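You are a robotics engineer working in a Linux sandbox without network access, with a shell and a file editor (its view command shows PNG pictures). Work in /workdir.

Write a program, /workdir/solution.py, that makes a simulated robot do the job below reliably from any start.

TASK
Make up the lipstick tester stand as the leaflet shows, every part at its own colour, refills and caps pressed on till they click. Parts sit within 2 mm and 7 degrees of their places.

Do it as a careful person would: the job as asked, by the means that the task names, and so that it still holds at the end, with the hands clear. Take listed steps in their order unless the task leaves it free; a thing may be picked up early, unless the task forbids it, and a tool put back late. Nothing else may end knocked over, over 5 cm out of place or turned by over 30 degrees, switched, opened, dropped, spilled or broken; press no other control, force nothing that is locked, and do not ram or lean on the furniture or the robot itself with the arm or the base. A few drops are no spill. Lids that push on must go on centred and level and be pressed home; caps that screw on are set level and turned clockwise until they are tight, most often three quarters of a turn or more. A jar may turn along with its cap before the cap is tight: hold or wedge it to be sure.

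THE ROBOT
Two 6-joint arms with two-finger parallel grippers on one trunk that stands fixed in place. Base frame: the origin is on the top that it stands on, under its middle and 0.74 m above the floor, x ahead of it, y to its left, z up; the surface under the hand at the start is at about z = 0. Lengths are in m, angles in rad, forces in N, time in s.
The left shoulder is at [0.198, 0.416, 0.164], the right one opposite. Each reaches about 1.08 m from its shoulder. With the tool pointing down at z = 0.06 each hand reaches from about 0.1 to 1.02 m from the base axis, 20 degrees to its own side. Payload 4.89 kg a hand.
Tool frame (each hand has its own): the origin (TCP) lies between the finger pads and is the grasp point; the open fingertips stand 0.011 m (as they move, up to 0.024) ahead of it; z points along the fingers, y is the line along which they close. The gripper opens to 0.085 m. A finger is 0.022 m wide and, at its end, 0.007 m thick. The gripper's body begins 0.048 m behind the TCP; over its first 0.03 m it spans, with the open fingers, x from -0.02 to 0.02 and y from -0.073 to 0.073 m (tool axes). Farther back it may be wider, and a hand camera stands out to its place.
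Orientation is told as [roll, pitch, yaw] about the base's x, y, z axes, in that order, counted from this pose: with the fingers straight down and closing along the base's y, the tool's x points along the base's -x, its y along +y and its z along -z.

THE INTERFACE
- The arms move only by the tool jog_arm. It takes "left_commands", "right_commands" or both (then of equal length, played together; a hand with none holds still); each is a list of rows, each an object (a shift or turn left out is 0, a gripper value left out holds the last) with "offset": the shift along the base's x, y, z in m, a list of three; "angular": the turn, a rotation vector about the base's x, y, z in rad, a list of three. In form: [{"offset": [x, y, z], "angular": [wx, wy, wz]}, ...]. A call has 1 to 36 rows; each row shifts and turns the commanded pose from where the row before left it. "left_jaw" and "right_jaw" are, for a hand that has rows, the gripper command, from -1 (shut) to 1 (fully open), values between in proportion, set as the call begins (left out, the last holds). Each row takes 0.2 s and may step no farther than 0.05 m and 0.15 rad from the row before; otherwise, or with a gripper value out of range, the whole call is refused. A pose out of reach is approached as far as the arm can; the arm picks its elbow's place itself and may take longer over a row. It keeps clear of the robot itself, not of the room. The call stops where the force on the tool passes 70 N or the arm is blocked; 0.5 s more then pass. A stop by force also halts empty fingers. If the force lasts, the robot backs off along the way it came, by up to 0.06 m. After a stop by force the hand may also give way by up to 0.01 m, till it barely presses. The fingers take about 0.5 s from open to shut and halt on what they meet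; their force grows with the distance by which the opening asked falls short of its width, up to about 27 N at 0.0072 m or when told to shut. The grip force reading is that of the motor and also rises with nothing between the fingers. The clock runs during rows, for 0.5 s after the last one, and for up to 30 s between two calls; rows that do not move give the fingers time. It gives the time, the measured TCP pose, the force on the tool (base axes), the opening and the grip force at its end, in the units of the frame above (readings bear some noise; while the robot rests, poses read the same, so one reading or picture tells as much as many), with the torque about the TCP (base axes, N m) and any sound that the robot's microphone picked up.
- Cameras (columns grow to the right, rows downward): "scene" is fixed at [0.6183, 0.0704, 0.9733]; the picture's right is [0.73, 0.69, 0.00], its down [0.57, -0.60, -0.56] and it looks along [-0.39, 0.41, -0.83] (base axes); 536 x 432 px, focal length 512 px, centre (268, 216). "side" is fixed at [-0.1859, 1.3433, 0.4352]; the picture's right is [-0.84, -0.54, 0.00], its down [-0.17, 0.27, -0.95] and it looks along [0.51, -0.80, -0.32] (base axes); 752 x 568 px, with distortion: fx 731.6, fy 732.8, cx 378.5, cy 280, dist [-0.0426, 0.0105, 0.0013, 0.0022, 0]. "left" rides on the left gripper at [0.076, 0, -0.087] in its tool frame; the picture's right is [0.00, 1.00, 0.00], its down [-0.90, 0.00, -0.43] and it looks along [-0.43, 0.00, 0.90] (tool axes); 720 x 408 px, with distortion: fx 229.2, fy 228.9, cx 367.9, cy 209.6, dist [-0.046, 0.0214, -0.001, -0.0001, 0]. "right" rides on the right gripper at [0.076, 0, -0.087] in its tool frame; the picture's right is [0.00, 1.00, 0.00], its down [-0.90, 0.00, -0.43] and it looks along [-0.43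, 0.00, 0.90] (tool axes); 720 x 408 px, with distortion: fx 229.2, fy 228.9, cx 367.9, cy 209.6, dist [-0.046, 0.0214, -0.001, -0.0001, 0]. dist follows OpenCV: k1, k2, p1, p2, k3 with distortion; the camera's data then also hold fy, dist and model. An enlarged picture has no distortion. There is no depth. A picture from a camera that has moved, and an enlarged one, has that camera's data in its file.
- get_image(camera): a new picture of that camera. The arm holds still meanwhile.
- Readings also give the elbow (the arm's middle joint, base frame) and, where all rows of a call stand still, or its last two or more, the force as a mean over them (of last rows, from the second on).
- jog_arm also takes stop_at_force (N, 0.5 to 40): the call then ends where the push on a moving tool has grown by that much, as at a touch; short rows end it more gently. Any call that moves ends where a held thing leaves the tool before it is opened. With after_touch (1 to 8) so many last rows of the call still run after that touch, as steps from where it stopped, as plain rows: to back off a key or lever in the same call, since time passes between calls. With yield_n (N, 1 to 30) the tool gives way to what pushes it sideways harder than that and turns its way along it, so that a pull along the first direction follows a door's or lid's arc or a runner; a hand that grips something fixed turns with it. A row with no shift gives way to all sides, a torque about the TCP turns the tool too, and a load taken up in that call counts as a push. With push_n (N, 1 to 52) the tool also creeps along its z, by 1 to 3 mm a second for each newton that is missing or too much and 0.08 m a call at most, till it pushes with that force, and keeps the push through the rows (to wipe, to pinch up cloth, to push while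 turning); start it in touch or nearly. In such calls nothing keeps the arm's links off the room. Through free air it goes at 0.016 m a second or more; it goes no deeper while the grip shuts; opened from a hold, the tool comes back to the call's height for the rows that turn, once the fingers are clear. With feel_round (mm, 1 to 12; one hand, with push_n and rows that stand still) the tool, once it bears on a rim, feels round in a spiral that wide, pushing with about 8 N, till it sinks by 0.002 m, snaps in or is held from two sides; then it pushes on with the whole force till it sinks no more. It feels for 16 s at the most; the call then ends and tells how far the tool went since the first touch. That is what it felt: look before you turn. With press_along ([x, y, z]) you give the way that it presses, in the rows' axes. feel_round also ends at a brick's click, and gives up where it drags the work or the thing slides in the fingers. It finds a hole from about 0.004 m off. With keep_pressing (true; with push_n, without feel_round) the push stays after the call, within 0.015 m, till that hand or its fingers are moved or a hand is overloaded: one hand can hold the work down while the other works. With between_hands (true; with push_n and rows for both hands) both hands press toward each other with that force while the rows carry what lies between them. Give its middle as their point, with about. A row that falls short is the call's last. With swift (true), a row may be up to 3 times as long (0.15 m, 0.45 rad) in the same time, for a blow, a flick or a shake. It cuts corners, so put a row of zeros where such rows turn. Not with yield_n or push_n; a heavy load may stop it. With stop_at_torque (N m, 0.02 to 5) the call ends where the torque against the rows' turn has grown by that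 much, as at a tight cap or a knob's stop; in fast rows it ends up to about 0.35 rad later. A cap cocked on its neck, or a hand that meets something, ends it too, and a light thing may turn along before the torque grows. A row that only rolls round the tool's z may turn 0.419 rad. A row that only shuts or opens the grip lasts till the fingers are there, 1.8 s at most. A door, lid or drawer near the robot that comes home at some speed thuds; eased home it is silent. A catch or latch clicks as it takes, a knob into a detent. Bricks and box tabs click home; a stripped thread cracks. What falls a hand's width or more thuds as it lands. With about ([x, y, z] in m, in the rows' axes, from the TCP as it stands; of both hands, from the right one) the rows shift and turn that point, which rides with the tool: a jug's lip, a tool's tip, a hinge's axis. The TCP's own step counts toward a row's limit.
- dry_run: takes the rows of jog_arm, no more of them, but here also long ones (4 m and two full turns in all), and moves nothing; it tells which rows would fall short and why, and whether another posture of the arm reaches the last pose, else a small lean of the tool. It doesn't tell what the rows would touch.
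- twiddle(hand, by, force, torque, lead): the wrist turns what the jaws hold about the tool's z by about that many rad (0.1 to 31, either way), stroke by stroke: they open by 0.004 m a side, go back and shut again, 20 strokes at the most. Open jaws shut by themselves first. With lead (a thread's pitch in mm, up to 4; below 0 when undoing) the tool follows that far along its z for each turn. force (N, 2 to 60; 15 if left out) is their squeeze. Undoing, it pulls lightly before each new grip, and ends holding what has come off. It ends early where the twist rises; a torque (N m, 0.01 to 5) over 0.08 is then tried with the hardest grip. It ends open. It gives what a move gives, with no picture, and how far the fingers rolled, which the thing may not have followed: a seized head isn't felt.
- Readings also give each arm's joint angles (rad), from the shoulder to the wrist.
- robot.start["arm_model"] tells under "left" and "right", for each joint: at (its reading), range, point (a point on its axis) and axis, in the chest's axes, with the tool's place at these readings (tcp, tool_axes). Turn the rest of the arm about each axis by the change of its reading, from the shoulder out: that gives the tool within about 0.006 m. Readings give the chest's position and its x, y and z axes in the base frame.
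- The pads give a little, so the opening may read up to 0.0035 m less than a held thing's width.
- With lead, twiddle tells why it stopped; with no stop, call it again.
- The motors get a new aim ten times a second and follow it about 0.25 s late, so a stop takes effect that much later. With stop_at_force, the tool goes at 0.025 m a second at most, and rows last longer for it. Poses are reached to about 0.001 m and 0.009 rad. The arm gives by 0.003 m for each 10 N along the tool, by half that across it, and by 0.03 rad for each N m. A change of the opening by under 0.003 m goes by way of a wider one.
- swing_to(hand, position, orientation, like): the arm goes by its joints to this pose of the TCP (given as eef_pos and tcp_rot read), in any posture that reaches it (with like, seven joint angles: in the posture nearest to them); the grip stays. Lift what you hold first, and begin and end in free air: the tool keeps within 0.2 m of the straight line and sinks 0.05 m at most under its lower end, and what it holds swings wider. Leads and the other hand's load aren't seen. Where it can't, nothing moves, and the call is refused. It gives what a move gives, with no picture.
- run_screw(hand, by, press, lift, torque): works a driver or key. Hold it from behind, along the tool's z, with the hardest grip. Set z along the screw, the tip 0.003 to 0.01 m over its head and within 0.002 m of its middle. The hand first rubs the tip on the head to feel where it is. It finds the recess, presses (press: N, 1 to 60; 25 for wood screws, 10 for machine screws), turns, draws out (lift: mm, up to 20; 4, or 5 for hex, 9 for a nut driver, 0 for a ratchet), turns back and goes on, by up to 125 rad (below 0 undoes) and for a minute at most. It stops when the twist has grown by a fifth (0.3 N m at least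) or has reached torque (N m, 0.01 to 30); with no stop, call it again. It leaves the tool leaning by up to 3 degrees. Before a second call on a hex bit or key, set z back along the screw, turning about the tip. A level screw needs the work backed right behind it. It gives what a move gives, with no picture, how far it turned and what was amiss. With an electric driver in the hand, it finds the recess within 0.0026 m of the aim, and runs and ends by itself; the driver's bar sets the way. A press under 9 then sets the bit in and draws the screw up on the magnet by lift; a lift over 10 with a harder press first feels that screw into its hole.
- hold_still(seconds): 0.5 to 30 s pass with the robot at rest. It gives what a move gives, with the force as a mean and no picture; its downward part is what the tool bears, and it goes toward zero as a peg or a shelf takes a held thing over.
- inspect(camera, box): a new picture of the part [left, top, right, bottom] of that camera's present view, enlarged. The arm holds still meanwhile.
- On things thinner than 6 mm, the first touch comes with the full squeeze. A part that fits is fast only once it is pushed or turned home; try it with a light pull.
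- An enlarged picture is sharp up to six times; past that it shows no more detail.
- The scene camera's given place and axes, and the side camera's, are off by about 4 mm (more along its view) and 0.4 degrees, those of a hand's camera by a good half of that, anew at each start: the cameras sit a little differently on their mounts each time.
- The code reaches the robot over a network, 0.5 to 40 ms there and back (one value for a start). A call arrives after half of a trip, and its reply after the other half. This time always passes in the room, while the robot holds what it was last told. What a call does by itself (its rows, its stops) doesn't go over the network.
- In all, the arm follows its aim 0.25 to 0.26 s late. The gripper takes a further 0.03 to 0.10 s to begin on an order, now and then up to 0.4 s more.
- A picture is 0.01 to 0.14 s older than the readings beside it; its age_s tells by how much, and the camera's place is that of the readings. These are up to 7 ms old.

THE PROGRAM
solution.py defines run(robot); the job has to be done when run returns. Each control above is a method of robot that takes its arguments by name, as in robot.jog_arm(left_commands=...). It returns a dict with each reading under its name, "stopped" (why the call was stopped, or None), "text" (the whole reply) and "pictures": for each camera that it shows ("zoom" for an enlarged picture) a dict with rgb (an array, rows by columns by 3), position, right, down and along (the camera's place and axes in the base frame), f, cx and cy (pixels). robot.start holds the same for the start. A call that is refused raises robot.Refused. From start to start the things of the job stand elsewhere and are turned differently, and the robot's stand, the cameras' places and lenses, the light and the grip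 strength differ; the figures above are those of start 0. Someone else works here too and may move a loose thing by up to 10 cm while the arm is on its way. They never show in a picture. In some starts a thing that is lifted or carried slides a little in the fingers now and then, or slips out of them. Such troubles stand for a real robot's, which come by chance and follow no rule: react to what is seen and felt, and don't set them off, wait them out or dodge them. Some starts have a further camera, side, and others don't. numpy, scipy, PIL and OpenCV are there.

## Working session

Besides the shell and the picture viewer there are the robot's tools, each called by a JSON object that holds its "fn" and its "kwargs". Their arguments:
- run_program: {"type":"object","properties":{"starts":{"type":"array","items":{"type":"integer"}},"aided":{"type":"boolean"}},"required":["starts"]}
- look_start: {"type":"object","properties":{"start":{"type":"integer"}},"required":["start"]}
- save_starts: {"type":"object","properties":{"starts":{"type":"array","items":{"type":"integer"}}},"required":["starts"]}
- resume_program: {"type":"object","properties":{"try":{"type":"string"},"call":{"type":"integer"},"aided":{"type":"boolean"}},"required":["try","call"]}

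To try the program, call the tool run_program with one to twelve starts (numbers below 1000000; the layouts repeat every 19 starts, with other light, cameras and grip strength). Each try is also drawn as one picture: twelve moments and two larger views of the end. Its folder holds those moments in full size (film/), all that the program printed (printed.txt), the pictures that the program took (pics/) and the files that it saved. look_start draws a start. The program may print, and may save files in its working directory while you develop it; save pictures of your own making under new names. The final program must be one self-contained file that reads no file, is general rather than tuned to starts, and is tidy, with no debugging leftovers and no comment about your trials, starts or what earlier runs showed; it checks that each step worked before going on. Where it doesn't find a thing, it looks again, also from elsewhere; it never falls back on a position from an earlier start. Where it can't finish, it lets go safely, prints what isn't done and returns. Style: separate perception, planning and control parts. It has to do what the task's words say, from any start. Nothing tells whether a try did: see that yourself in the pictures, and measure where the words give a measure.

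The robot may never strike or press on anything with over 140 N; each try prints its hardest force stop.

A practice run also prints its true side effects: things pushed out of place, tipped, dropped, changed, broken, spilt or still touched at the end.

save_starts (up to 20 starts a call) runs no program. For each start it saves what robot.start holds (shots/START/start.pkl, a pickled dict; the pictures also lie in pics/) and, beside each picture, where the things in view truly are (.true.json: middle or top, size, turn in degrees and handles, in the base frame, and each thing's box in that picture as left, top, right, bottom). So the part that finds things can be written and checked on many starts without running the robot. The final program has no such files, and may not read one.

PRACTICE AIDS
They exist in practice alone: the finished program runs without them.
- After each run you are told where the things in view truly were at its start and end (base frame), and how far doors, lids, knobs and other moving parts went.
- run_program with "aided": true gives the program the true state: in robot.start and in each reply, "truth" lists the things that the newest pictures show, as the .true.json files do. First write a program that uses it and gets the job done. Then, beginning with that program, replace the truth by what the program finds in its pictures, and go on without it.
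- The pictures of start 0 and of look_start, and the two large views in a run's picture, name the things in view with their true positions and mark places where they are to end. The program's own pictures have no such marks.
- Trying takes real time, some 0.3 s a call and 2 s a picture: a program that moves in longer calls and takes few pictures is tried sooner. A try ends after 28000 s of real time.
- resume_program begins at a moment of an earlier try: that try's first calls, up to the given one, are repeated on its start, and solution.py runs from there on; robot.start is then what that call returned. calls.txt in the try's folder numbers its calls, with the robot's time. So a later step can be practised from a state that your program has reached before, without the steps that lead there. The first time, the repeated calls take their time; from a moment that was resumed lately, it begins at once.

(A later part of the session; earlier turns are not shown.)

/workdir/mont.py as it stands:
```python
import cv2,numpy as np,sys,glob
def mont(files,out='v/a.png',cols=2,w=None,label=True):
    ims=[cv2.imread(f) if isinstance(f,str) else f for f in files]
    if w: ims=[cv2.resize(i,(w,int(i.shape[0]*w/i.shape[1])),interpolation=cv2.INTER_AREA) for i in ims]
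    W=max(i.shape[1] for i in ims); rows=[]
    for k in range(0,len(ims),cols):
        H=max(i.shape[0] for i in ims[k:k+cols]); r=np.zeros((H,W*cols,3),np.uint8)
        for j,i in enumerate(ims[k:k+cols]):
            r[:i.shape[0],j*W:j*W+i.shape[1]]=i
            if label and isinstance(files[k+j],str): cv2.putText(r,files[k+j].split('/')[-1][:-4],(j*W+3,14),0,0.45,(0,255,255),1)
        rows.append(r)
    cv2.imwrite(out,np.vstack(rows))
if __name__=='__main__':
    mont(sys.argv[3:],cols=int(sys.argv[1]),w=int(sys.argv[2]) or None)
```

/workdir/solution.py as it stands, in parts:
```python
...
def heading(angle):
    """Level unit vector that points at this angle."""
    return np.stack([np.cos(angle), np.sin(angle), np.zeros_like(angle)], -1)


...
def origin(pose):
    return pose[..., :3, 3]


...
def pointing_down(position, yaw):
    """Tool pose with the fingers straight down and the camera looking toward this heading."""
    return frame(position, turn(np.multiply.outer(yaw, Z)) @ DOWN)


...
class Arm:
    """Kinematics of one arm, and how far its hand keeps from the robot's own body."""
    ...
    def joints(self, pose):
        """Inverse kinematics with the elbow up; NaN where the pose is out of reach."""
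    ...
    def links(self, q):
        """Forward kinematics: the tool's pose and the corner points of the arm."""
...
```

{"fn": "run_program", "kwargs": {"starts": [0,1,2,3,4,5,6,7,8,9], "aided": true}}

```text
start 0: the program ran to its end; ended at 31 s after 33 calls; force stops 0; side effects: none; picture: runs/009_start0/film.png
truly, at the start (base frame, m): black tester stand middle [0.293, 0.58, 0.013], turned -105.0 degrees; red lipstick case middle [0.135, 0.521, 0.018], turned 45.0 degrees; orange lipstick case middle [0.313, 0.858, 0.018], turned 140.0 degrees; pink lipstick case middle [0.297, 0.797, 0.018], turned -73.0 degrees; purple lipstick case middle [0.44, 0.567, 0.018], turned -23.0 degrees; cream header sign middle [0.434, 0.323, 0.055], turned -88.0 degrees; red lipstick refill middle [0.107, 0.288, 0.031], turned -58.0 degrees; red-topped cap middle [0.427, 0.835, 0.024], turned 105.0 degrees; orange lipstick refill middle [0.051, 0.268, 0.009], turned -17.0 degrees; orange-topped cap middle [0.47, 0.665, 0.024], turned 40.0 degrees; pink lipstick refill middle [0.368, 0.187, 0.031], turned 2.0 degrees; pink-topped cap middle [0.371, 0.779, 0.024], turned 117.0 degrees; purple lipstick refill middle [0.368, 0.258, 0.031], turned -164.0 degrees; purple-topped cap middle [0.306, 0.736, 0.024], turned 80.0 degrees; spray pump middle [0.355, 0.08, 0.057], turned -90.0 degrees; leaflet middle [0.639, -0.025, 0.133], turned -90.0 degrees
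truly, at the end (base frame, m): black tester stand middle [0.293, 0.58, 0.013], turned -105.0 degrees; red lipstick case middle [0.135, 0.521, 0.018], turned 45.0 degrees; orange lipstick case middle [0.313, 0.858, 0.018], turned 140.0 degrees; pink lipstick case middle [0.297, 0.797, 0.018], turned -73.0 degrees; purple lipstick case middle [0.44, 0.567, 0.018], turned -23.0 degrees; cream header sign middle [0.434, 0.323, 0.055], turned -88.0 degrees; red lipstick refill middle [0.107, 0.288, 0.031], turned -58.0 degrees; red-topped cap middle [0.427, 0.835, 0.024], turned 105.0 degrees; orange lipstick refill middle [0.051, 0.268, 0.009], turned -17.0 degrees; orange-topped cap middle [0.47, 0.665, 0.024], turned 40.0 degrees; pink lipstick refill middle [0.368, 0.187, 0.031], turned 2.0 degrees; pink-topped cap middle [0.371, 0.779, 0.024], turned 117.0 degrees; purple lipstick refill middle [0.368, 0.258, 0.031], turned -164.0 degrees; purple-topped cap middle [0.306, 0.736, 0.024], turned 80.0 degrees; supply carton middle [0.465, -0.535, 0.045], turned -86.0 degrees; supply carton middle [0.655, -0.455, 0.055], turned -96.0 degrees
off right [ 0.305 -0.71   0.25 ] [0.1067 0.1384 0.0133] 0.465 stopped in row 17 (right hand): the arm was blocked (forearm on something outside); the commanded pose is now the measured one []
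t 30.6

start 1: the program ran to its end; ended at 44 s after 41 calls; force stops 0; side effects: none; picture: runs/009_start1/film.png
truly, at the start (base frame, m): black tester stand middle [0.169, 0.206, 0.013], turned 155.0 degrees; red lipstick case middle [0.326, 0.302, 0.018], turned 3.0 degrees; orange lipstick case middle [0.158, 0.388, 0.018], turned 45.0 degrees; pink lipstick case middle [0.454, 0.155, 0.018], turned -40.0 degrees; purple lipstick case middle [0.226, 0.005, 0.018], turned 1.0 degrees; cream header sign middle [0.445, -0.237, 0.055], turned -100.0 degrees; red lipstick refill middle [0.062, -0.119, 0.031], turned 87.0 degrees; red-topped cap middle [0.331, 0.441, 0.024], turned 120.0 degrees; orange lipstick refill middle [0.281, 0.002, 0.031], turned 100.0 degrees; orange-topped cap middle [0.319, 0.195, 0.024], turned 169.0 degrees; pink lipstick refill middle [0.248, -0.246, 0.039], turned -86.0 degrees; pink-topped cap middle [0.465, 0.268, 0.024], turned 12.0 degrees; purple lipstick refill middle [0.141, -0.014, 0.031], turned -162.0 degrees; purple-topped cap middle [0.369, 0.188, 0.024], turned -29.0 degrees; leaflet middle [0.639, -0.475, 0.133], turned -90.0 degrees; slotted sign holder middle [0.445, -0.237, 0.009], turned -100.0 degrees
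truly, at the end (base frame, m): black tester stand middle [0.169, 0.206, 0.013], turned 155.0 degrees; red lipstick case middle [0.326, 0.302, 0.018], turned 3.0 degrees; orange lipstick case middle [0.158, 0.388, 0.018], turned 45.0 degrees; pink lipstick case middle [0.454, 0.155, 0.018], turned -40.0 degrees; purple lipstick case middle [0.226, 0.005, 0.018], turned 1.0 degrees; cream header sign middle [0.445, -0.237, 0.055], turned -100.0 degrees; red lipstick refill middle [0.062, -0.119, 0.031], turned 87.0 degrees; orange lipstick refill middle [0.281, 0.002, 0.031], turned 100.0 degrees; orange-topped cap middle [0.319, 0.195, 0.024], turned 169.0 degrees; pink lipstick refill middle [0.248, -0.246, 0.039], turned -86.0 degrees; pink-topped cap middle [0.465, 0.268, 0.024], turned 12.0 degrees; purple lipstick refill middle [0.141, -0.014, 0.031], turned -162.0 degrees; purple-topped cap middle [0.369, 0.188, 0.024], turned -29.0 degrees; spray pump middle [0.355, -0.37, 0.057], turned -90.0 degrees; neroli flask middle [0.245, -0.325, 0.041], turned -76.0 degrees; refill holder middle [0.222, -0.224, 0.014], turned -86.0 degrees
off left [0.184 0.884 0.27 ] [ 0.001  -0.0039  0.0002] 0.004 None []
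off left [0.54  0.433 0.27 ] [-0.0029  0.0001 -0.0034] 0.004 None []
off left [0.502 0.233 0.27 ] [-0.0039  0.002   0.0014] 0.007 None []
off left [0.384 0.066 0.27 ] [ 0.0059 -0.0004  0.0001] 0.006 None []
off left [ 0.208 -0.036  0.27 ] [-0.0014 -0.0052 -0.0008] 0.004 None []
off left [0.223 0.168 0.24 ] [0.0011 0.0042 0.004 ] 0.004 None []
off left [0.36  0.413 0.24 ] [-0.0036 -0.0017 -0.0024] 0.006 None []
off left [0.371 0.028 0.27 ] [ 0.0008 -0.003  -0.0039] 0.003 None []
off left [ 0.229 -0.259  0.27 ] [ 0.0365  0.0076 -0.003 ] 0.054 None ['left hand out of reach, approached as far as the arm can']
t 43.6

start 2: the program ran to its end; ended at 30 s after 33 calls; force stops 0; side effects: pressed on wall recess with the arm or base; picture: runs/009_start2/film.png
truly, at the start (base frame, m): black tester stand middle [0.2, 0.66, 0.013], turned 49.0 degrees; red lipstick case middle [0.343, 0.789, 0.018], turned -35.0 degrees; orange lipstick case middle [0.336, 0.611, 0.018], turned -157.0 degrees; pink lipstick case middle [0.34, 0.896, 0.018], turned 80.0 degrees; purple lipstick case middle [0.252, 0.799, 0.018], turned -28.0 degrees; cream header sign middle [0.406, 0.318, 0.055], turned -88.0 degrees; red-topped cap middle [0.403, 0.76, 0.024], turned 116.0 degrees; orange lipstick refill middle [0.259, 0.352, 0.031], turned 114.0 degrees; orange-topped cap middle [0.367, 0.718, 0.024], turned 100.0 degrees; pink lipstick refill middle [0.262, 0.186, 0.031], turned 94.0 degrees; pink-topped cap middle [0.47, 0.636, 0.024], turned 172.0 degrees; purple lipstick refill middle [0.326, 0.383, 0.031], turned 151.0 degrees; purple-topped cap middle [0.417, 0.685, 0.024], turned 170.0 degrees; spray pump middle [0.355, 0.08, 0.057], turned -90.0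 degrees; pump holder middle [0.355, 0.08, 0.041], turned -90.0 degrees; neroli flask middle [0.245, 0.125, 0.041], turned -76.0 degrees
truly, at the end (base frame, m): black tester stand middle [0.2, 0.66, 0.013], turned 49.0 degrees; red lipstick case middle [0.343, 0.789, 0.018], turned -35.0 degrees; orange lipstick case middle [0.336, 0.611, 0.018], turned -157.0 degrees; pink lipstick case middle [0.34, 0.896, 0.018], turned 80.0 degrees; purple lipstick case middle [0.252, 0.799, 0.018], turned -28.0 degrees; cream header sign middle [0.406, 0.318, 0.055], turned -88.0 degrees; red lipstick refill middle [0.159, 0.222, 0.031], turned 78.0 degrees; red-topped cap middle [0.403, 0.76, 0.024], turned 116.0 degrees; orange lipstick refill middle [0.259, 0.352, 0.031], turned 114.0 degrees; orange-topped cap middle [0.367, 0.718, 0.024], turned 100.0 degrees; pink lipstick refill middle [0.262, 0.186, 0.031], turned 94.0 degrees; pink-topped cap middle [0.47, 0.636, 0.024], turned 172.0 degrees; purple lipstick refill middle [0.326, 0.383, 0.031], turned 151.0 degrees; purple-topped cap middle [0.417, 0.685, 0.024], turned 170.0 degrees; supply carton middle [0.465, -0.535, 0.045], turned -86.0 degrees; supply carton middle [0.655, -0.455, 0.055], turned -96.0 degrees
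off right [ 0.305 -0.711  0.25 ] [0.1047 0.1519 0.0117] 0.462 stopped in row 18 (right hand): the arm was blocked (forearm on something outside); the commanded pose is now the measured one []
t 30.2

start 3: the program ran to its end; ended at 30 s after 33 calls; force stops 0; side effects: none; picture: runs/009_start3/film.png
truly, at the start (base frame, m): black tester stand middle [0.197, 0.692, 0.013], turned -77.0 degrees; red lipstick case middle [0.403, 0.529, 0.018], turned -145.0 degrees; orange lipstick case middle [0.465, 0.729, 0.018], turned -101.0 degrees; pink lipstick case middle [0.322, 0.538, 0.018], turned -146.0 degrees; purple lipstick case middle [0.377, 0.636, 0.018], turned -70.0 degrees; cream header sign middle [0.424, 0.254, 0.055], turned -53.0 degrees; red lipstick refill middle [0.18, 0.255, 0.031], turned -63.0 degrees; red-topped cap middle [0.307, 0.867, 0.024], turned -73.0 degrees; orange lipstick refill middle [0.173, 0.467, 0.031], turned -73.0 degrees; orange-topped cap middle [0.454, 0.791, 0.024], turned 106.0 degrees; pink lipstick refill middle [0.28, 0.241, 0.031], turned -112.0 degrees; pink-topped cap middle [0.362, 0.756, 0.024], turned -82.0 degrees; purple lipstick refill middle [0.21, 0.407, 0.031], turned 152.0 degrees; purple-topped cap middle [0.383, 0.797, 0.024], turned -70.0 degrees; spray pump middle [0.355, 0.13, 0.057], turned -90.0 degrees; leaflet middle [0.639, 0.025, 0.133], turned -90.0 degrees
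truly, at the end (base frame, m): black tester stand middle [0.197, 0.692, 0.013], turned -77.0 degrees; red lipstick case middle [0.403, 0.529, 0.018], turned -145.0 degrees; orange lipstick case middle [0.465, 0.729, 0.018], turned -101.0 degrees; pink lipstick case middle [0.322, 0.538, 0.018], turned -146.0 degrees; purple lipstick case middle [0.377, 0.636, 0.018], turned -70.0 degrees; cream header sign middle [0.424, 0.254, 0.055], turned -53.0 degrees; red lipstick refill middle [0.18, 0.255, 0.031], turned -63.0 degrees; red-topped cap middle [0.307, 0.867, 0.024], turned -73.0 degrees; orange lipstick refill middle [0.173, 0.467, 0.031], turned -73.0 degrees; orange-topped cap middle [0.454, 0.791, 0.024], turned 106.0 degrees; pink lipstick refill middle [0.28, 0.241, 0.031], turned -112.0 degrees; pink-topped cap middle [0.362, 0.756, 0.024], turned -82.0 degrees; purple lipstick refill middle [0.21, 0.407, 0.031], turned 152.0 degrees; purple-topped cap middle [0.383, 0.797, 0.024], turned -70.0 degrees; supply carton middle [0.465, -0.485, 0.045], turned -86.0 degrees; supply carton middle [0.655, -0.405, 0.055], turned -96.0 degrees
off right [ 0.305 -0.71   0.25 ] [0.1368 0.2378 0.0198] 0.704 stopped in row 16 (right hand): the arm was blocked (forearm on something outside); the commanded pose is now the measured one []
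t 29.9

start 4: the program ran to its end; ended at 29 s after 33 calls; force stops 0; side effects: none; picture: runs/009_start4/film.png
truly, at the start (base frame, m): black tester stand middle [0.265, 0.585, 0.013], turned -153.0 degrees; red lipstick case middle [0.312, 0.736, 0.018], turned 140.0 degrees; orange lipstick case middle [0.235, 0.806, 0.018], turned 153.0 degrees; pink lipstick case middle [0.46, 0.723, 0.018], turned -179.0 degrees; purple lipstick case middle [0.287, 0.8, 0.018], turned 20.0 degrees; cream header sign middle [0.43, 0.29, 0.055], turned -95.0 degrees; red lipstick refill middle [0.256, 0.247, 0.031], turned -122.0 degrees; red-topped cap middle [0.324, 0.931, 0.024], turned -122.0 degrees; orange lipstick refill middle [0.2, 0.435, 0.038], turned -132.0 degrees; orange-topped cap middle [0.266, 0.877, 0.024], turned -68.0 degrees; pink lipstick refill middle [0.332, 0.281, 0.031], turned -78.0 degrees; pink-topped cap middle [0.441, 0.851, 0.024], turned -69.0 degrees; purple lipstick refill middle [0.367, 0.401, 0.031], turned -11.0 degrees; purple-topped cap middle [0.382, 0.721, 0.024], turned -124.0 degrees; spray pump middle [0.355, 0.13, 0.057], turned -90.0 degrees; leaflet middle [0.639, 0.025, 0.133], turned -90.0 degrees
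truly, at the end (base frame, m): black tester stand middle [0.265, 0.585, 0.013], turned -153.0 degrees; red lipstick case middle [0.312, 0.736, 0.018], turned 140.0 degrees; orange lipstick case middle [0.235, 0.806, 0.018], turned 153.0 degrees; pink lipstick case middle [0.46, 0.723, 0.018], turned -179.0 degrees; purple lipstick case middle [0.287, 0.8, 0.018], turned 20.0 degrees; cream header sign middle [0.43, 0.29, 0.055], turned -95.0 degrees; red lipstick refill middle [0.256, 0.247, 0.031], turned -122.0 degrees; red-topped cap middle [0.324, 0.931, 0.024], turned -122.0 degrees; orange lipstick refill middle [0.2, 0.435, 0.038], turned -132.0 degrees; orange-topped cap middle [0.266, 0.877, 0.024], turned -68.0 degrees; pink lipstick refill middle [0.332, 0.281, 0.031], turned -78.0 degrees; pink-topped cap middle [0.441, 0.851, 0.024], turned -69.0 degrees; purple lipstick refill middle [0.367, 0.401, 0.031], turned -11.0 degrees; purple-topped cap middle [0.382, 0.721, 0.024], turned -124.0 degrees; supply carton middle [0.465, -0.485, 0.045], turned -86.0 degrees; supply carton middle [0.655, -0.405, 0.055], turned -96.0 degrees
off right [ 0.305 -0.71   0.25 ] [0.1368 0.237  0.02  ] 0.705 stopped in row 16 (right hand): the arm was blocked (forearm on something outside); the commanded pose is now the measured one []
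t 28.7

start 5: the program ran to its end; ended at 44 s after 41 calls; force stops 0; side effects: none; picture: runs/009_start5/film.png
truly, at the start (base frame, m): black tester stand middle [0.228, 0.116, 0.013], turned -97.0 degrees; red lipstick case middle [0.357, 0.246, 0.018], turned -84.0 degrees; orange lipstick case middle [0.366, 0.172, 0.018], turned -39.0 degrees; pink lipstick case middle [0.306, 0.323, 0.018], turned -92.0 degrees; purple lipstick case middle [0.225, 0.335, 0.018], turned -47.0 degrees; cream header sign middle [0.377, -0.228, 0.055], turned -80.0 degrees; red lipstick refill middle [0.138, -0.117, 0.031], turned -93.0 degrees; red-topped cap middle [0.304, 0.411, 0.024], turned -36.0 degrees; orange lipstick refill middle [0.111, -0.055, 0.031], turned -26.0 degrees; orange-topped cap middle [0.443, 0.367, 0.024], turned 64.0 degrees; pink lipstick refill middle [0.291, -0.252, 0.039], turned -98.0 degrees; pink-topped cap middle [0.385, 0.328, 0.024], turned 15.0 degrees; purple lipstick refill middle [0.195, -0.076, 0.031], turned -14.0 degrees; purple-topped cap middle [0.469, 0.194, 0.024], turned 28.0 degrees; leaflet middle [0.615, 0.133, 0.133], turned -85.0 degrees; slotted sign holder middle [0.377, -0.228, 0.009], turned -80.0 degrees
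truly, at the end (base frame, m): black tester stand middle [0.228, 0.116, 0.013], turned -97.0 degrees; red lipstick case middle [0.357, 0.246, 0.018], turned -84.0 degrees; orange lipstick case middle [0.366, 0.172, 0.018], turned -39.0 degrees; pink lipstick case middle [0.306, 0.323, 0.018], turned -92.0 degrees; purple lipstick case middle [0.225, 0.335, 0.018], turned -47.0 degrees; cream header sign middle [0.377, -0.228, 0.055], turned -80.0 degrees; red lipstick refill middle [0.138, -0.117, 0.031], turned -93.0 degrees; red-topped cap middle [0.304, 0.411, 0.024], turned -36.0 degrees; orange lipstick refill middle [0.111, -0.055, 0.031], turned -26.0 degrees; orange-topped cap middle [0.443, 0.367, 0.024], turned 64.0 degrees; pink lipstick refill middle [0.291, -0.252, 0.039], turned -98.0 degrees; pink-topped cap middle [0.385, 0.328, 0.024], turned 15.0 degrees; purple lipstick refill middle [0.195, -0.076, 0.031], turned -14.0 degrees; purple-topped cap middle [0.469, 0.194, 0.024], turned 28.0 degrees; spray pump middle [0.355, -0.37, 0.057], turned -90.0 degrees; neroli flask middle [0.245, -0.325, 0.041], turned -76.0 degrees
off left [0.502 0.232 0.27 ] [ 0.0034  0.0025 -0.0007] 0.006 None []
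off left [0.384 0.066 0.27 ] [-0.0037  0.0018  0.0017] 0.004 None []
off right [-0.008 -0.794  0.25 ] [ 0.003   0.0005 -0.0039] 0.003 None []
off left [0.371 0.028 0.27 ] [ 0.0017  0.0039 -0.0009] 0.004 None []
off left [ 0.229 -0.259  0.27 ] [0.0262 0.0081 0.0007] 0.04 None ['left hand out of reach, approached as far as the arm can']
t 44.4

start 6: the program ran to its end; ended at 29 s after 33 calls; force stops 0; side effects: none; picture: runs/009_start6/film.png
truly, at the start (base frame, m): black tester stand middle [0.217, 0.594, 0.013], turned -94.0 degrees; red lipstick case middle [0.388, 0.581, 0.018], turned 91.0 degrees; orange lipstick case middle [0.349, 0.692, 0.018], turned -62.0 degrees; pink lipstick case middle [0.225, 0.817, 0.018], turned -70.0 degrees; purple lipstick case middle [0.242, 0.926, 0.018], turned -109.0 degrees; cream header sign middle [0.378, 0.282, 0.055], turned -85.0 degrees; red lipstick refill middle [0.129, 0.208, 0.031], turned -122.0 degrees; red-topped cap middle [0.361, 0.932, 0.024], turned 88.0 degrees; orange lipstick refill middle [0.192, 0.346, 0.01], turned -163.0 degrees; orange-topped cap middle [0.401, 0.835, 0.024], turned 89.0 degrees; pink lipstick refill middle [0.32, 0.263, 0.031], turned -3.0 degrees; pink-topped cap middle [0.293, 0.752, 0.024], turned 88.0 degrees; purple lipstick refill middle [0.295, 0.379, 0.039], turned -87.0 degrees; purple-topped cap middle [0.444, 0.665, 0.024], turned 49.0 degrees; spray pump middle [0.355, 0.13, 0.057], turned -90.0 degrees; leaflet middle [0.639, 0.025, 0.133], turned -90.0 degrees
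truly, at the end (base frame, m): black tester stand middle [0.217, 0.594, 0.013], turned -94.0 degrees; red lipstick case middle [0.388, 0.581, 0.018], turned 91.0 degrees; orange lipstick case middle [0.349, 0.692, 0.018], turned -62.0 degrees; pink lipstick case middle [0.225, 0.817, 0.018], turned -70.0 degrees; purple lipstick case middle [0.242, 0.926, 0.018], turned -109.0 degrees; cream header sign middle [0.378, 0.282, 0.055], turned -85.0 degrees; red lipstick refill middle [0.129, 0.208, 0.031], turned -122.0 degrees; red-topped cap middle [0.361, 0.932, 0.024], turned 88.0 degrees; orange lipstick refill middle [0.192, 0.346, 0.01], turned -163.0 degrees; orange-topped cap middle [0.401, 0.835, 0.024], turned 89.0 degrees; pink lipstick refill middle [0.32, 0.263, 0.031], turned -3.0 degrees; pink-topped cap middle [0.293, 0.752, 0.024], turned 88.0 degrees; purple lipstick refill middle [0.295, 0.379, 0.039], turned -87.0 degrees; purple-topped cap middle [0.444, 0.665, 0.024], turned 49.0 degrees; supply carton middle [0.465, -0.485, 0.045], turned -86.0 degrees; supply carton middle [0.655, -0.405, 0.055], turned -96.0 degrees
off right [ 0.305 -0.71   0.25 ] [0.1349 0.2351 0.0235] 0.696 stopped in row 15 (right hand): the arm was blocked (forearm on something outside); the commanded pose is now the measured one []
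t 29.4

start 7: the program ran to its end; ended at 29 s after 33 calls; force stops 0; side effects: none; picture: runs/009_start7/film.png
truly, at the start (base frame, m): black tester stand middle [0.289, 0.63, 0.013], turned 1.0 degrees; red lipstick case middle [0.355, 0.888, 0.018], turned -10.0 degrees; orange lipstick case middle [0.48, 0.561, 0.018], turned -136.0 degrees; pink lipstick case middle [0.295, 0.806, 0.018], turned 34.0 degrees; purple lipstick case middle [0.228, 0.772, 0.018], turned -51.0 degrees; cream header sign middle [0.414, 0.37, 0.055], turned -111.0 degrees; red lipstick refill middle [0.14, 0.3, 0.031], turned -109.0 degrees; red-topped cap middle [0.478, 0.918, 0.024], turned 40.0 degrees; orange lipstick refill middle [0.193, 0.454, 0.031], turned -76.0 degrees; orange-topped cap middle [0.461, 0.755, 0.024], turned -98.0 degrees; pink lipstick refill middle [0.338, 0.385, 0.031], turned 76.0 degrees; pink-topped cap middle [0.34, 0.789, 0.024], turned -12.0 degrees; purple lipstick refill middle [0.29, 0.395, 0.031], turned -150.0 degrees; purple-topped cap middle [0.408, 0.816, 0.024], turned 13.0 degrees; spray pump middle [0.355, 0.13, 0.057], turned -90.0 degrees; pump holder middle [0.355, 0.13, 0.041], turned -90.0 degrees
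truly, at the end (base frame, m): black tester stand middle [0.289, 0.63, 0.013], turned 1.0 degrees; red lipstick case middle [0.355, 0.888, 0.018], turned -10.0 degrees; orange lipstick case middle [0.48, 0.561, 0.018], turned -136.0 degrees; pink lipstick case middle [0.295, 0.806, 0.018], turned 34.0 degrees; purple lipstick case middle [0.228, 0.772, 0.018], turned -51.0 degrees; cream header sign middle [0.414, 0.37, 0.055], turned -111.0 degrees; red lipstick refill middle [0.14, 0.3, 0.031], turned -109.0 degrees; red-topped cap middle [0.478, 0.918, 0.024], turned 40.0 degrees; orange lipstick refill middle [0.193, 0.454, 0.031], turned -76.0 degrees; orange-topped cap middle [0.461, 0.755, 0.024], turned -98.0 degrees; pink lipstick refill middle [0.338, 0.385, 0.031], turned 76.0 degrees; pink-topped cap middle [0.34, 0.789, 0.024], turned -12.0 degrees; purple lipstick refill middle [0.29, 0.395, 0.031], turned -150.0 degrees; purple-topped cap middle [0.408, 0.816, 0.024], turned 13.0 degrees; supply carton middle [0.465, -0.485, 0.045], turned -86.0 degrees; supply carton middle [0.655, -0.405, 0.055], turned -96.0 degrees
off right [ 0.305 -0.71   0.25 ] [0.1374 0.2375 0.0226] 0.699 stopped in row 15 (right hand): the arm was blocked (forearm on something outside); the commanded pose is now the measured one []
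off left [0.365 0.79  0.27 ] [ 0.0026  0.0038 -0.0009] 0.007 None []
off left [0.492 0.63  0.27 ] [-0.0017 -0.0044  0.0026] 0.008 None []
off left [0.502 0.232 0.27 ] [ 0.0033  0.0025 -0.0012] 0.003 None []
off left [0.223 0.168 0.24 ] [-0.0013  0.0018  0.0037] 0.008 None []
off left [0.329 0.554 0.24 ] [0.0043 0.0001 0.    ] 0.006 None []
t 28.6

start 8: the program ran to its end; ended at 33 s after 33 calls; force stops 0; side effects: none; picture: runs/009_start8/film.png
truly, at the start (base frame, m): black tester stand middle [0.288, 0.567, 0.013], turned -27.0 degrees; red lipstick case middle [0.159, 0.841, 0.018], turned 76.0 degrees; orange lipstick case middle [0.279, 0.739, 0.018], turned 42.0 degrees; pink lipstick case middle [0.233, 0.78, 0.018], turned 81.0 degrees; purple lipstick case middle [0.271, 0.692, 0.018], turned 46.0 degrees; cream header sign middle [0.36, 0.329, 0.055], turned -93.0 degrees; red lipstick refill middle [0.172, 0.171, 0.031], turned 55.0 degrees; red-topped cap middle [0.299, 0.817, 0.024], turned -102.0 degrees; orange lipstick refill middle [0.158, 0.266, 0.009], turned -134.0 degrees; orange-topped cap middle [0.303, 0.859, 0.024], turned -57.0 degrees; pink lipstick refill middle [0.283, 0.308, 0.039], turned -75.0 degrees; pink-topped cap middle [0.364, 0.766, 0.024], turned 161.0 degrees; purple lipstick refill middle [0.271, 0.354, 0.039], turned -75.0 degrees; purple-topped cap middle [0.376, 0.71, 0.024], turned -104.0 degrees; spray pump middle [0.355, 0.08, 0.057], turned -90.0 degrees; leaflet middle [0.584, 0.43, 0.133], turned -88.0 degrees
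truly, at the end (base frame, m): black tester stand middle [0.288, 0.567, 0.013], turned -27.0 degrees; red lipstick case middle [0.159, 0.841, 0.018], turned 76.0 degrees; orange lipstick case middle [0.279, 0.739, 0.018], turned 42.0 degrees; pink lipstick case middle [0.233, 0.78, 0.018], turned 81.0 degrees; purple lipstick case middle [0.271, 0.692, 0.018], turned 46.0 degrees; cream header sign middle [0.36, 0.329, 0.055], turned -93.0 degrees; red lipstick refill middle [0.172, 0.171, 0.031], turned 55.0 degrees; red-topped cap middle [0.299, 0.817, 0.024], turned -102.0 degrees; orange lipstick refill middle [0.158, 0.266, 0.009], turned -134.0 degrees; orange-topped cap middle [0.303, 0.859, 0.024], turned -57.0 degrees; pink lipstick refill middle [0.283, 0.308, 0.039], turned -75.0 degrees; pink-topped cap middle [0.364, 0.766, 0.024], turned 161.0 degrees; purple lipstick refill middle [0.271, 0.354, 0.039], turned -75.0 degrees; purple-topped cap middle [0.376, 0.71, 0.024], turned -104.0 degrees; supply carton middle [0.465, -0.535, 0.045], turned -86.0 degrees; supply carton middle [0.655, -0.455, 0.055], turned -96.0 degrees
off right [ 0.305 -0.71   0.25 ] [0.1067 0.1508 0.0082] 0.453 stopped in row 18 (right hand): the arm was blocked (forearm on something outside); the commanded pose is now the measured one []
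off left [0.223 0.168 0.24 ] [-0.0033  0.0025  0.0011] 0.005 None []
t 32.5

start 9: the program ran to its end; ended at 30 s after 33 calls; force stops 0; side effects: none; picture: runs/009_start9/film.png
truly, at the start (base frame, m): black tester stand middle [0.278, 0.521, 0.013], turned -178.0 degrees; red lipstick case middle [0.111, 0.655, 0.018], turned -138.0 degrees; orange lipstick case middle [0.443, 0.672, 0.018], turned 91.0 degrees; pink lipstick case middle [0.234, 0.724, 0.018], turned 41.0 degrees; purple lipstick case middle [0.368, 0.824, 0.018], turned -16.0 degrees; cream header sign middle [0.367, 0.316, 0.055], turned -90.0 degrees; red lipstick refill middle [0.151, 0.26, 0.031], turned -61.0 degrees; red-topped cap middle [0.288, 0.868, 0.024], turned -108.0 degrees; orange lipstick refill middle [0.243, 0.409, 0.031], turned 128.0 degrees; orange-topped cap middle [0.404, 0.87, 0.024], turned -138.0 degrees; pink lipstick refill middle [0.278, 0.253, 0.039], turned -103.0 degrees; pink-topped cap middle [0.338, 0.632, 0.024], turned 176.0 degrees; purple lipstick refill middle [0.294, 0.396, 0.031], turned -165.0 degrees; purple-topped cap middle [0.285, 0.7, 0.024], turned -151.0 degrees; leaflet middle [0.639, 0.025, 0.133], turned -90.0 degrees; spray pump middle [0.355, 0.13, 0.057], turned -90.0 degrees
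truly, at the end (base frame, m): black tester stand middle [0.278, 0.521, 0.013], turned -178.0 degrees; red lipstick case middle [0.111, 0.655, 0.018], turned -138.0 degrees; orange lipstick case middle [0.443, 0.672, 0.018], turned 91.0 degrees; pink lipstick case middle [0.234, 0.724, 0.018], turned 41.0 degrees; purple lipstick case middle [0.368, 0.824, 0.018], turned -16.0 degrees; cream header sign middle [0.367, 0.316, 0.055], turned -90.0 degrees; red lipstick refill middle [0.151, 0.26, 0.031], turned -61.0 degrees; red-topped cap middle [0.288, 0.868, 0.024], turned -108.0 degrees; orange lipstick refill middle [0.243, 0.409, 0.031], turned 128.0 degrees; orange-topped cap middle [0.404, 0.87, 0.024], turned -138.0 degrees; pink lipstick refill middle [0.278, 0.253, 0.039], turned -103.0 degrees; pink-topped cap middle [0.338, 0.632, 0.024], turned 176.0 degrees; purple lipstick refill middle [0.294, 0.396, 0.031], turned -165.0 degrees; purple-topped cap middle [0.285, 0.7, 0.024], turned -151.0 degrees; supply carton middle [0.465, -0.485, 0.045], turned -86.0 degrees; supply carton middle [0.655, -0.405, 0.055], turned -96.0 degrees
off right [ 0.305 -0.71   0.25 ] [0.1331 0.2352 0.0177] 0.687 stopped in row 15 (right hand): the arm was blocked (forearm on something outside); the commanded pose is now the measured one []
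t 29.4
```

```bash
cd /workdir; ls -la runs/*/survey.pkl
```

```text
-rw-r--r-- 1 agent agent 7888422 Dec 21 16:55 runs/009_start0/survey.pkl
-rw-r--r-- 1 agent agent 9036065 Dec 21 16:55 runs/009_start1/survey.pkl
-rw-r--r-- 1 agent agent 7710781 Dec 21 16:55 runs/009_start2/survey.pkl
-rw-r--r-- 1 agent agent 7889729 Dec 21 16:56 runs/009_start3/survey.pkl
-rw-r--r-- 1 agent agent 7701000 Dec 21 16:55 runs/009_start4/survey.pkl
-rw-r--r-- 1 agent agent 8893207 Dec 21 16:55 runs/009_start5/survey.pkl
-rw-r--r-- 1 agent agent 7684747 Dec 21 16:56 runs/009_start6/survey.pkl
-rw-r--r-- 1 agent agent 7769490 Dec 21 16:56 runs/009_start7/survey.pkl
-rw-r--r-- 1 agent agent 8069742 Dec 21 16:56 runs/009_start8/survey.pkl
-rw-r--r-- 1 agent agent 7928986 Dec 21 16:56 runs/009_start9/survey.pkl
```

```bash
cd /workdir; ls runs/009_start2 runs/009_start2/film; head -c 1500 runs/009_start2/calls.txt; cat > dev/lib.py <<'E'
import sys,pickle,cv2,glob,numpy as np
sys.path.insert(0,'/workdir')
from mont import mont
np.set_printoptions(precision=4,suppress=True,linewidth=170)
def load(f):
    D=pickle.load(open(f,'rb'))
    for p in D['pics']: p['rgb']=cv2.imdecode(p.pop('png'),1)
    return D
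def survey(s): return load(sorted(glob.glob(f'/workdir/runs/*_start{s}/survey.pkl'))[-1])
def bgr(p,g=1.): return (255*(p['rgb'][...,::-1]/255.)**g).astype('u1')
E
python3 - <<'E'
import sys; sys.path.insert(0,'dev')
from lib import *
ims=[]
for s in (2,3,9):
    D=survey(s)
    ims+=[bgr(p,.7) for p in D['pics'] if p['cam'] in('side','scene')][-2:]
    print(D['pics'][-1]['qr'])
mont(ims,cols=2,w=640)
E
```

```text
runs/009_start2:
calls.txt
film
film.png
pics
printed.txt
solution.py
survey.pkl

runs/009_start2/film:
00_0s.png
01_6s.png
02_6s.png
03_12s.png
04_17s.png
05_17s.png
06_22s.png
07_22s.png
08_29s.png
09_30s.png
10_30s.png
11_30s.png
1 4.9 s jog_arm
2 6.1 s jog_arm
3 6.1 s get_image
4 8.1 s jog_arm
5 8.1 s get_image
6 9.8 s jog_arm
7 9.9 s get_image
8 11.7 s jog_arm
9 11.7 s get_image
10 13.5 s jog_arm
11 13.5 s get_image
12 15.3 s jog_arm
13 15.3 s get_image
14 17.2 s jog_arm
15 17.3 s get_image
16 19.0 s jog_arm
17 19.1 s get_image
18 20.6 s jog_arm
19 20.7 s get_image
20 22.2 s jog_arm
21 22.3 s get_image
22 23.8 s jog_arm
23 23.9 s get_image
24 25.4 s jog_arm
25 25.5 s get_image
26 27.0 s jog_arm
27 27.1 s get_image
28 28.6 s jog_arm
29 28.7 s get_image
30 30.2 s jog_arm
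31 30.3 s get_image
32 30.3 s get_image
33 30.4 s get_image
[-0.747 -0.323  2.056  1.73   1.562  0.644]
[-0.499 -0.298  2.018  1.709  1.56   0.553]
[-0.506 -0.309  2.03   1.717  1.566  0.503]
```

View /workdir/v/a.png

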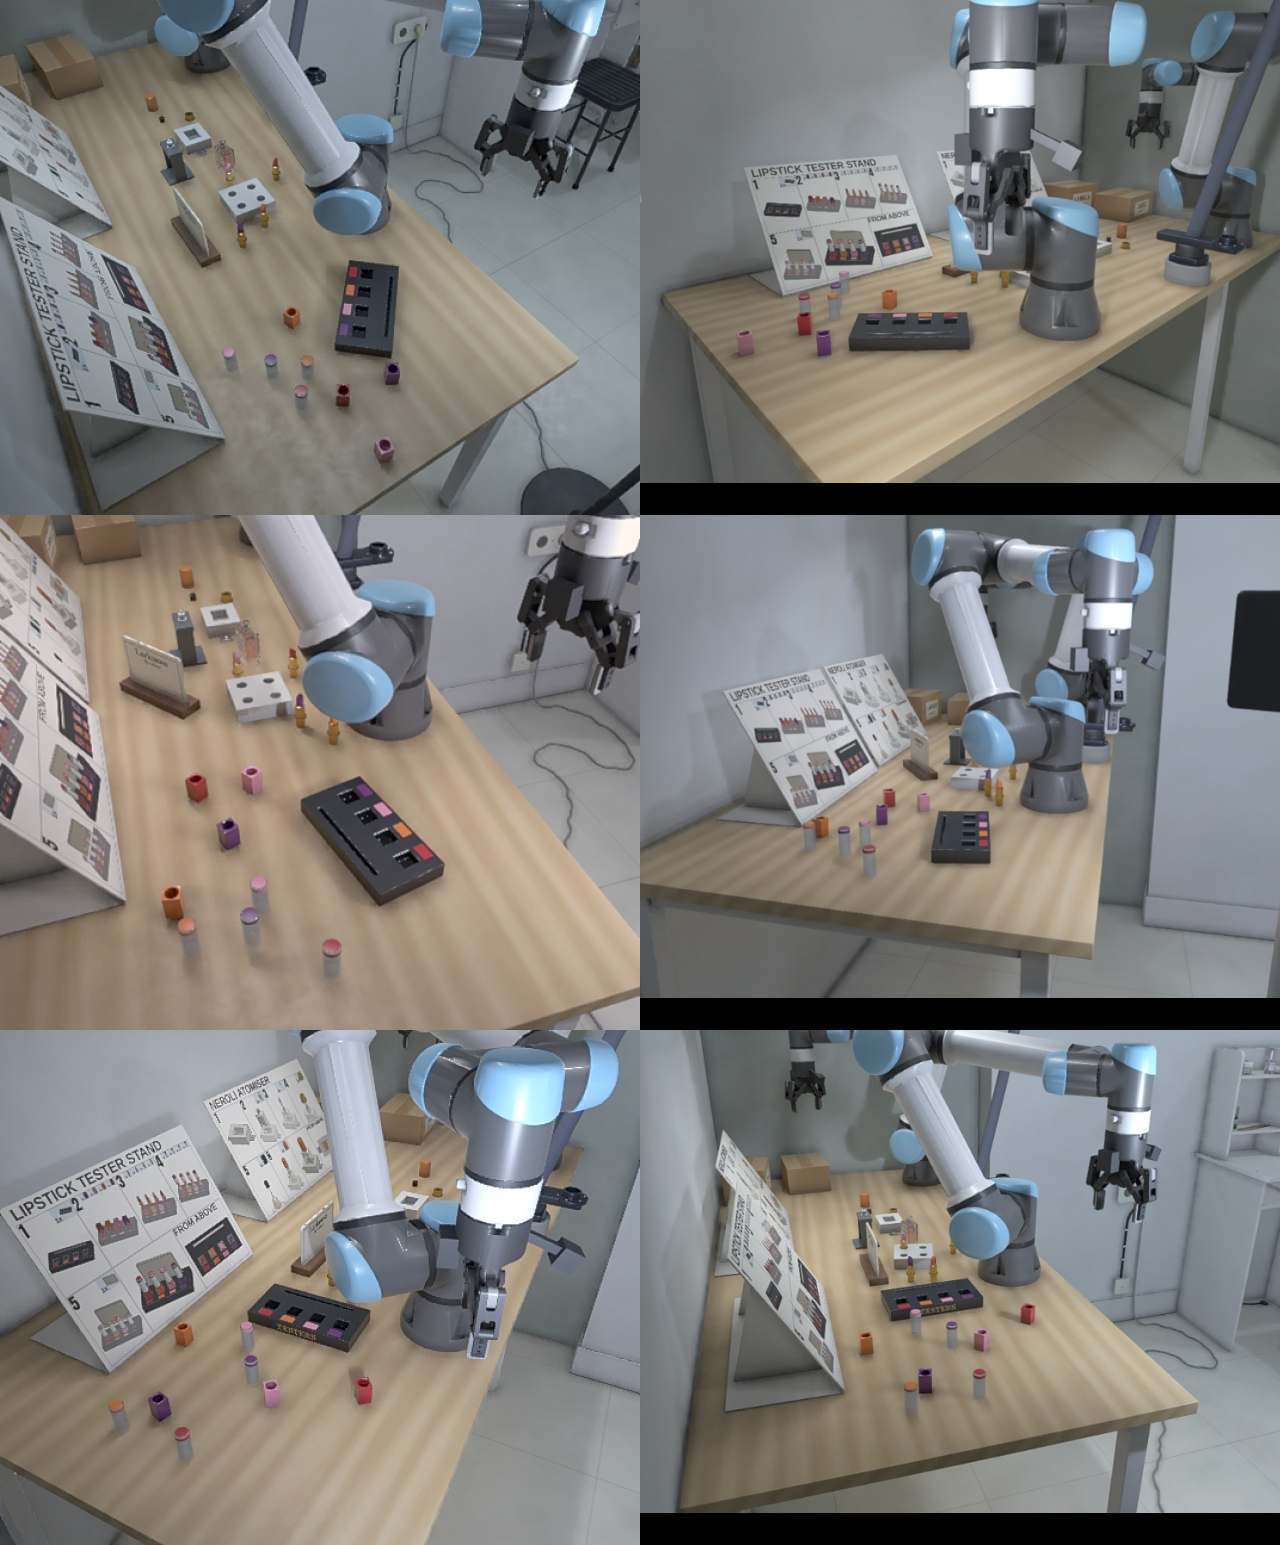

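```bash
cd /workdir; python3 - <<'E'
import sys; sys.path.insert(0,'dev')
from lib import *
from solution import *
for s in (0,2,3,4,6,7,8,9):
    D=survey(s); a=Arm('right',D['start']); k=a.links(D['pics'][-1]['qr']); print(s,k['wrist1'],k['wrist1']-0.06*k['side'])
def proj(p,P):
    R=np.array([p['right'],p['down'],p['along']]).T; c=(P-p['position'])@R
    return np.array([p['f']*c[0]/c[2]+p['cx'],p['f']*c[1]/c[2]+p['cy']]),c[2]
ims=[]
for s in range(19):
    st=pickle.load(open(f'shots/{s}/start.pkl','rb')); P=list(st['pictures'].values())
    if s<10: P+=survey(s)['pics'][4:]
    for c in('scene','side'):
        for p in P:
            uv,d=proj(p,st['pictures'][c]['position']); H,W=p['rgb'].shape[:2]
            if d>0.1 and 0<uv[0]<W and 0<uv[1]<H:
                im=bgr(p,.7).copy(); cv2.circle(im,tuple(uv.astype(int).tolist()),12,(0,0,255),1); ims.append(im); print(s,c,d,uv)
print(len(ims))
if ims: mont(ims[:6],cols=3,w=420)
E
```

```text
0 [ 0.2506 -0.5956  0.5053] [ 0.2088 -0.6386  0.5053]
2 [ 0.2498 -0.5862  0.5039] [ 0.209  -0.6302  0.5039]
3 [ 0.2942 -0.5396  0.512 ] [ 0.2655 -0.5922  0.512 ]
4 [ 0.294  -0.5388  0.5126] [ 0.2653 -0.5915  0.5126]
6 [ 0.2901 -0.539   0.5157] [ 0.2611 -0.5915  0.5157]
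7 [ 0.2935 -0.5387  0.5154] [ 0.2649 -0.5914  0.5154]
8 [ 0.2499 -0.587   0.5001] [ 0.2091 -0.631   0.5001]
9 [ 0.2894 -0.5391  0.5102] [ 0.2603 -0.5915  0.5102]
0<stdin>:8: RuntimeWarning: invalid value encountered in scalar divide
```

```bash
cd /workdir; python3 - <<'E'
import sys; sys.path.insert(0,'dev')
from lib import *
from solution import *
for s in (0,1,2,3,7):
    D=survey(s); a=Arm('left',D['start'])
    T=[pointing_down(a.base*(1,1,0)+r*heading(z)+h*Z,z-np.pi/2) for r,h,A in((.48,.27,np.linspace(75,-72,7)),(.3,.24,np.linspace(-85,110,8))) for z in np.radians(A)]
    E=np.array([origin(p['tool'])-origin(t) for p,t in zip(D['pics'][4:19],T)])*1000
    Q=np.array([p['q']-a.joints(t) for p,t in zip(D['pics'][4:19],T)])*1000
    print(s); print(np.c_[E,np.cumsum(E,0),Q].round(1)[:15 if s in(0,7) else 6])
E
```

```text
0
[[ 0.4  0.5  0.   0.4  0.5  0.  -0.   1.3 -3.  -3.7 -1.8 -0.2]
 [-1.   0.1  0.3 -0.7  0.6  0.3  0.4 -3.7  2.   3.3  3.2 -3.2]
 [-0.  -1.4  0.1 -0.7 -0.8  0.4 -0.2 -2.7  2.  -1.7 -1.8  1.8]
 [-1.2  1.2  0.  -1.9  0.4  0.4 -2.8 -3.7  2.  -1.7 -1.8 -5.2]
 [ 2.  -1.6  0.4  0.1 -1.3  0.8  3.6  4.3 -3.   3.3  0.2  1.8]
 [-0.4  1.6 -1.  -0.3  0.3 -0.2 -0.  -0.7  2.  -3.7  3.2 -0.2]
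 [-0.1  0.4  0.7 -0.5  0.7  0.5 -1.6 -3.7  4.   3.3 -4.8  1.8]
 [ 0.1 -0.5  0.3 -0.4  0.2  0.8  2.6  3.5 -1.5  0.1  2.2  4. ]
 [ 1.1 -1.1 -0.4  0.7 -0.9  0.4 -0.2  3.5 -1.5  2.1 -1.8 -1. ]
 [ 0.   1.1 -0.4  0.8  0.3 -0.  -3.  -1.5  1.5 -1.9  3.2  1. ]
 [-0.8 -1.2  0.5 -0.  -1.   0.5  2.2 -5.5 -0.5 -1.9  0.2 -5. ]
 [ 0.3  0.7  0.9  0.2 -0.3  1.4 -2.6  0.5 -3.5 -3.9 -1.8  2. ]
 [-0.8 -0.2 -0.9 -0.6 -0.5  0.5 -1.4 -3.5  5.5  3.1  0.2 -6. ]
 [ 0.4  1.1  0.2 -0.2  0.6  0.7  4.8  7.5 -5.5 -3.9  2.2  8. ]
 [ 0.6 -0.3  0.3  0.4  0.3  1.  -3.  -3.5 -0.5 -3.9 -3.8 -5. ]]
1
[[  1.   -3.9   0.2   1.   -3.9   0.2  -0.1  -7.6   6.3  -4.2  -3.8  -1.3]
 [ -1.    3.1   0.1  -0.1  -0.8   0.3  -4.7   3.4  -3.7   2.8   2.2  -1.3]
 [  1.2   0.9   1.3   1.1   0.1   1.6   1.7   4.4 -10.7  -9.2   2.2  -0.3]
 [ -2.9   0.1  -3.4  -1.8   0.2  -1.8  -2.9  -5.6  13.3   7.8   0.2  -0.3]
 [ -3.9   2.    1.4  -5.7   2.1  -0.4  -1.5 -12.6  10.3   0.8   5.2  -3.3]
 [  5.9  -0.4   0.1   0.2   1.7  -0.3  -8.1  10.4 -10.7  -2.2  -4.8 -12.3]]
2
[[ 0.6 -0.6  0.9  0.6 -0.6  0.9 -0.2 -5.6  4.7  6.1 -1.8  1.6]
 [-1.1  1.4 -0.1 -0.6  0.8  0.8 -3.8  4.4 -5.3 -7.9  0.2 -3.4]
 [-0.2 -1.3  0.4 -0.8 -0.5  1.2 -0.4 -5.6  4.7  5.1 -1.8  5.6]
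 [ 0.6 -0.8 -0.6 -0.2 -1.3  0.6  4.   4.4 -5.3 -3.9  3.2 -0.4]
 [ 0.1  0.9 -0.6 -0.1 -0.5 -0.  -3.6  1.4 -0.3 -0.9 -3.8 -3.4]
 [-1.  -1.2  0.7 -1.1 -1.7  0.7  6.8  1.4 -3.3 -1.9  5.2  5.6]]
3
[[-0.4 -0.   0.7 -0.4 -0.   0.7 -1.1 -2.5 -0.1 -0.6 -3.8 -1.3]
 [-0.5  0.4  0.2 -1.   0.4  0.9 -1.7 -2.5  1.9  3.4 -1.8 -8.3]
 [ 1.1  0.1  0.7  0.1  0.5  1.6 -0.3  4.5 -7.1 -7.6 -1.8  3.7]
 [ 1.8 -0.8 -0.7  1.9 -0.3  0.9  5.1  4.5 -3.1  1.4  5.2  1.7]
 [-1.4  0.7  0.1  0.5  0.3  1.  -1.5 -3.5  1.9 -1.6 -1.8 -1.3]
 [-1.2 -0.   0.2 -0.7  0.3  1.2  5.9 -3.5  3.9  5.4  5.2  5.7]]
7
[[ -0.4   0.1   1.4  -0.4   0.1   1.4  -3.2  -2.4  -0.5  -0.9  -4.8  -5.4]
 [  2.6   3.8  -0.9   2.1   3.9   0.5   5.2  15.6 -12.5  -0.9   5.2   5.6]
 [ -1.7  -4.4   2.6   0.4  -0.5   3.1   1.6 -12.4   4.5  -1.9  -4.8  -1.4]
 [ -1.6   0.8   0.   -1.2   0.3   3.1  -0.   -0.4  -0.5  -5.9   3.2   3.6]
 [  3.3   2.5  -1.2   2.1   2.7   1.9  -6.6   4.6  -0.5   8.1  -1.8  -7.4]
 [ -1.6  -2.5   2.1   0.5   0.2   4.    6.8  -0.4  -5.5  -1.9   2.2   5.6]
 [ -0.1  -1.2  -2.6   0.3  -1.    1.4   2.2   6.6  -0.5   3.1   2.2   1.6]
 [ -2.    1.9   0.1  -1.7   0.9   1.5   5.3  -8.1   5.2   0.1   2.2   3.6]
 [ -1.3   1.8   3.7  -3.    2.7   5.2  -7.5  -6.1  -8.8 -20.9  -3.8  -8.4]
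 [  0.3   0.3  -0.7  -2.6   3.1   4.5   0.7   1.9   1.2   2.1   3.2   3.6]
 [ -1.8  -2.2  -2.6  -4.4   0.8   1.9   4.9  -6.1  10.2   7.1   0.2   3.6]
 [  4.3   0.1   0.   -0.2   0.9   1.9   8.1  10.9  -3.8   7.1  -4.8   8.6]
 [  1.   -0.4  -0.2   0.8   0.5   1.7   7.3   5.9  -3.8  -1.9   3.2   7.6]
 [ -2.6   0.2   0.3  -1.8   0.7   2.   -9.5  -6.1   3.2   5.1  -1.8  -8.4]
 [  3.6   0.6   0.9   1.8   1.3   2.9  12.7  -1.1  -1.8  -4.9   2.2  10.6]]
```

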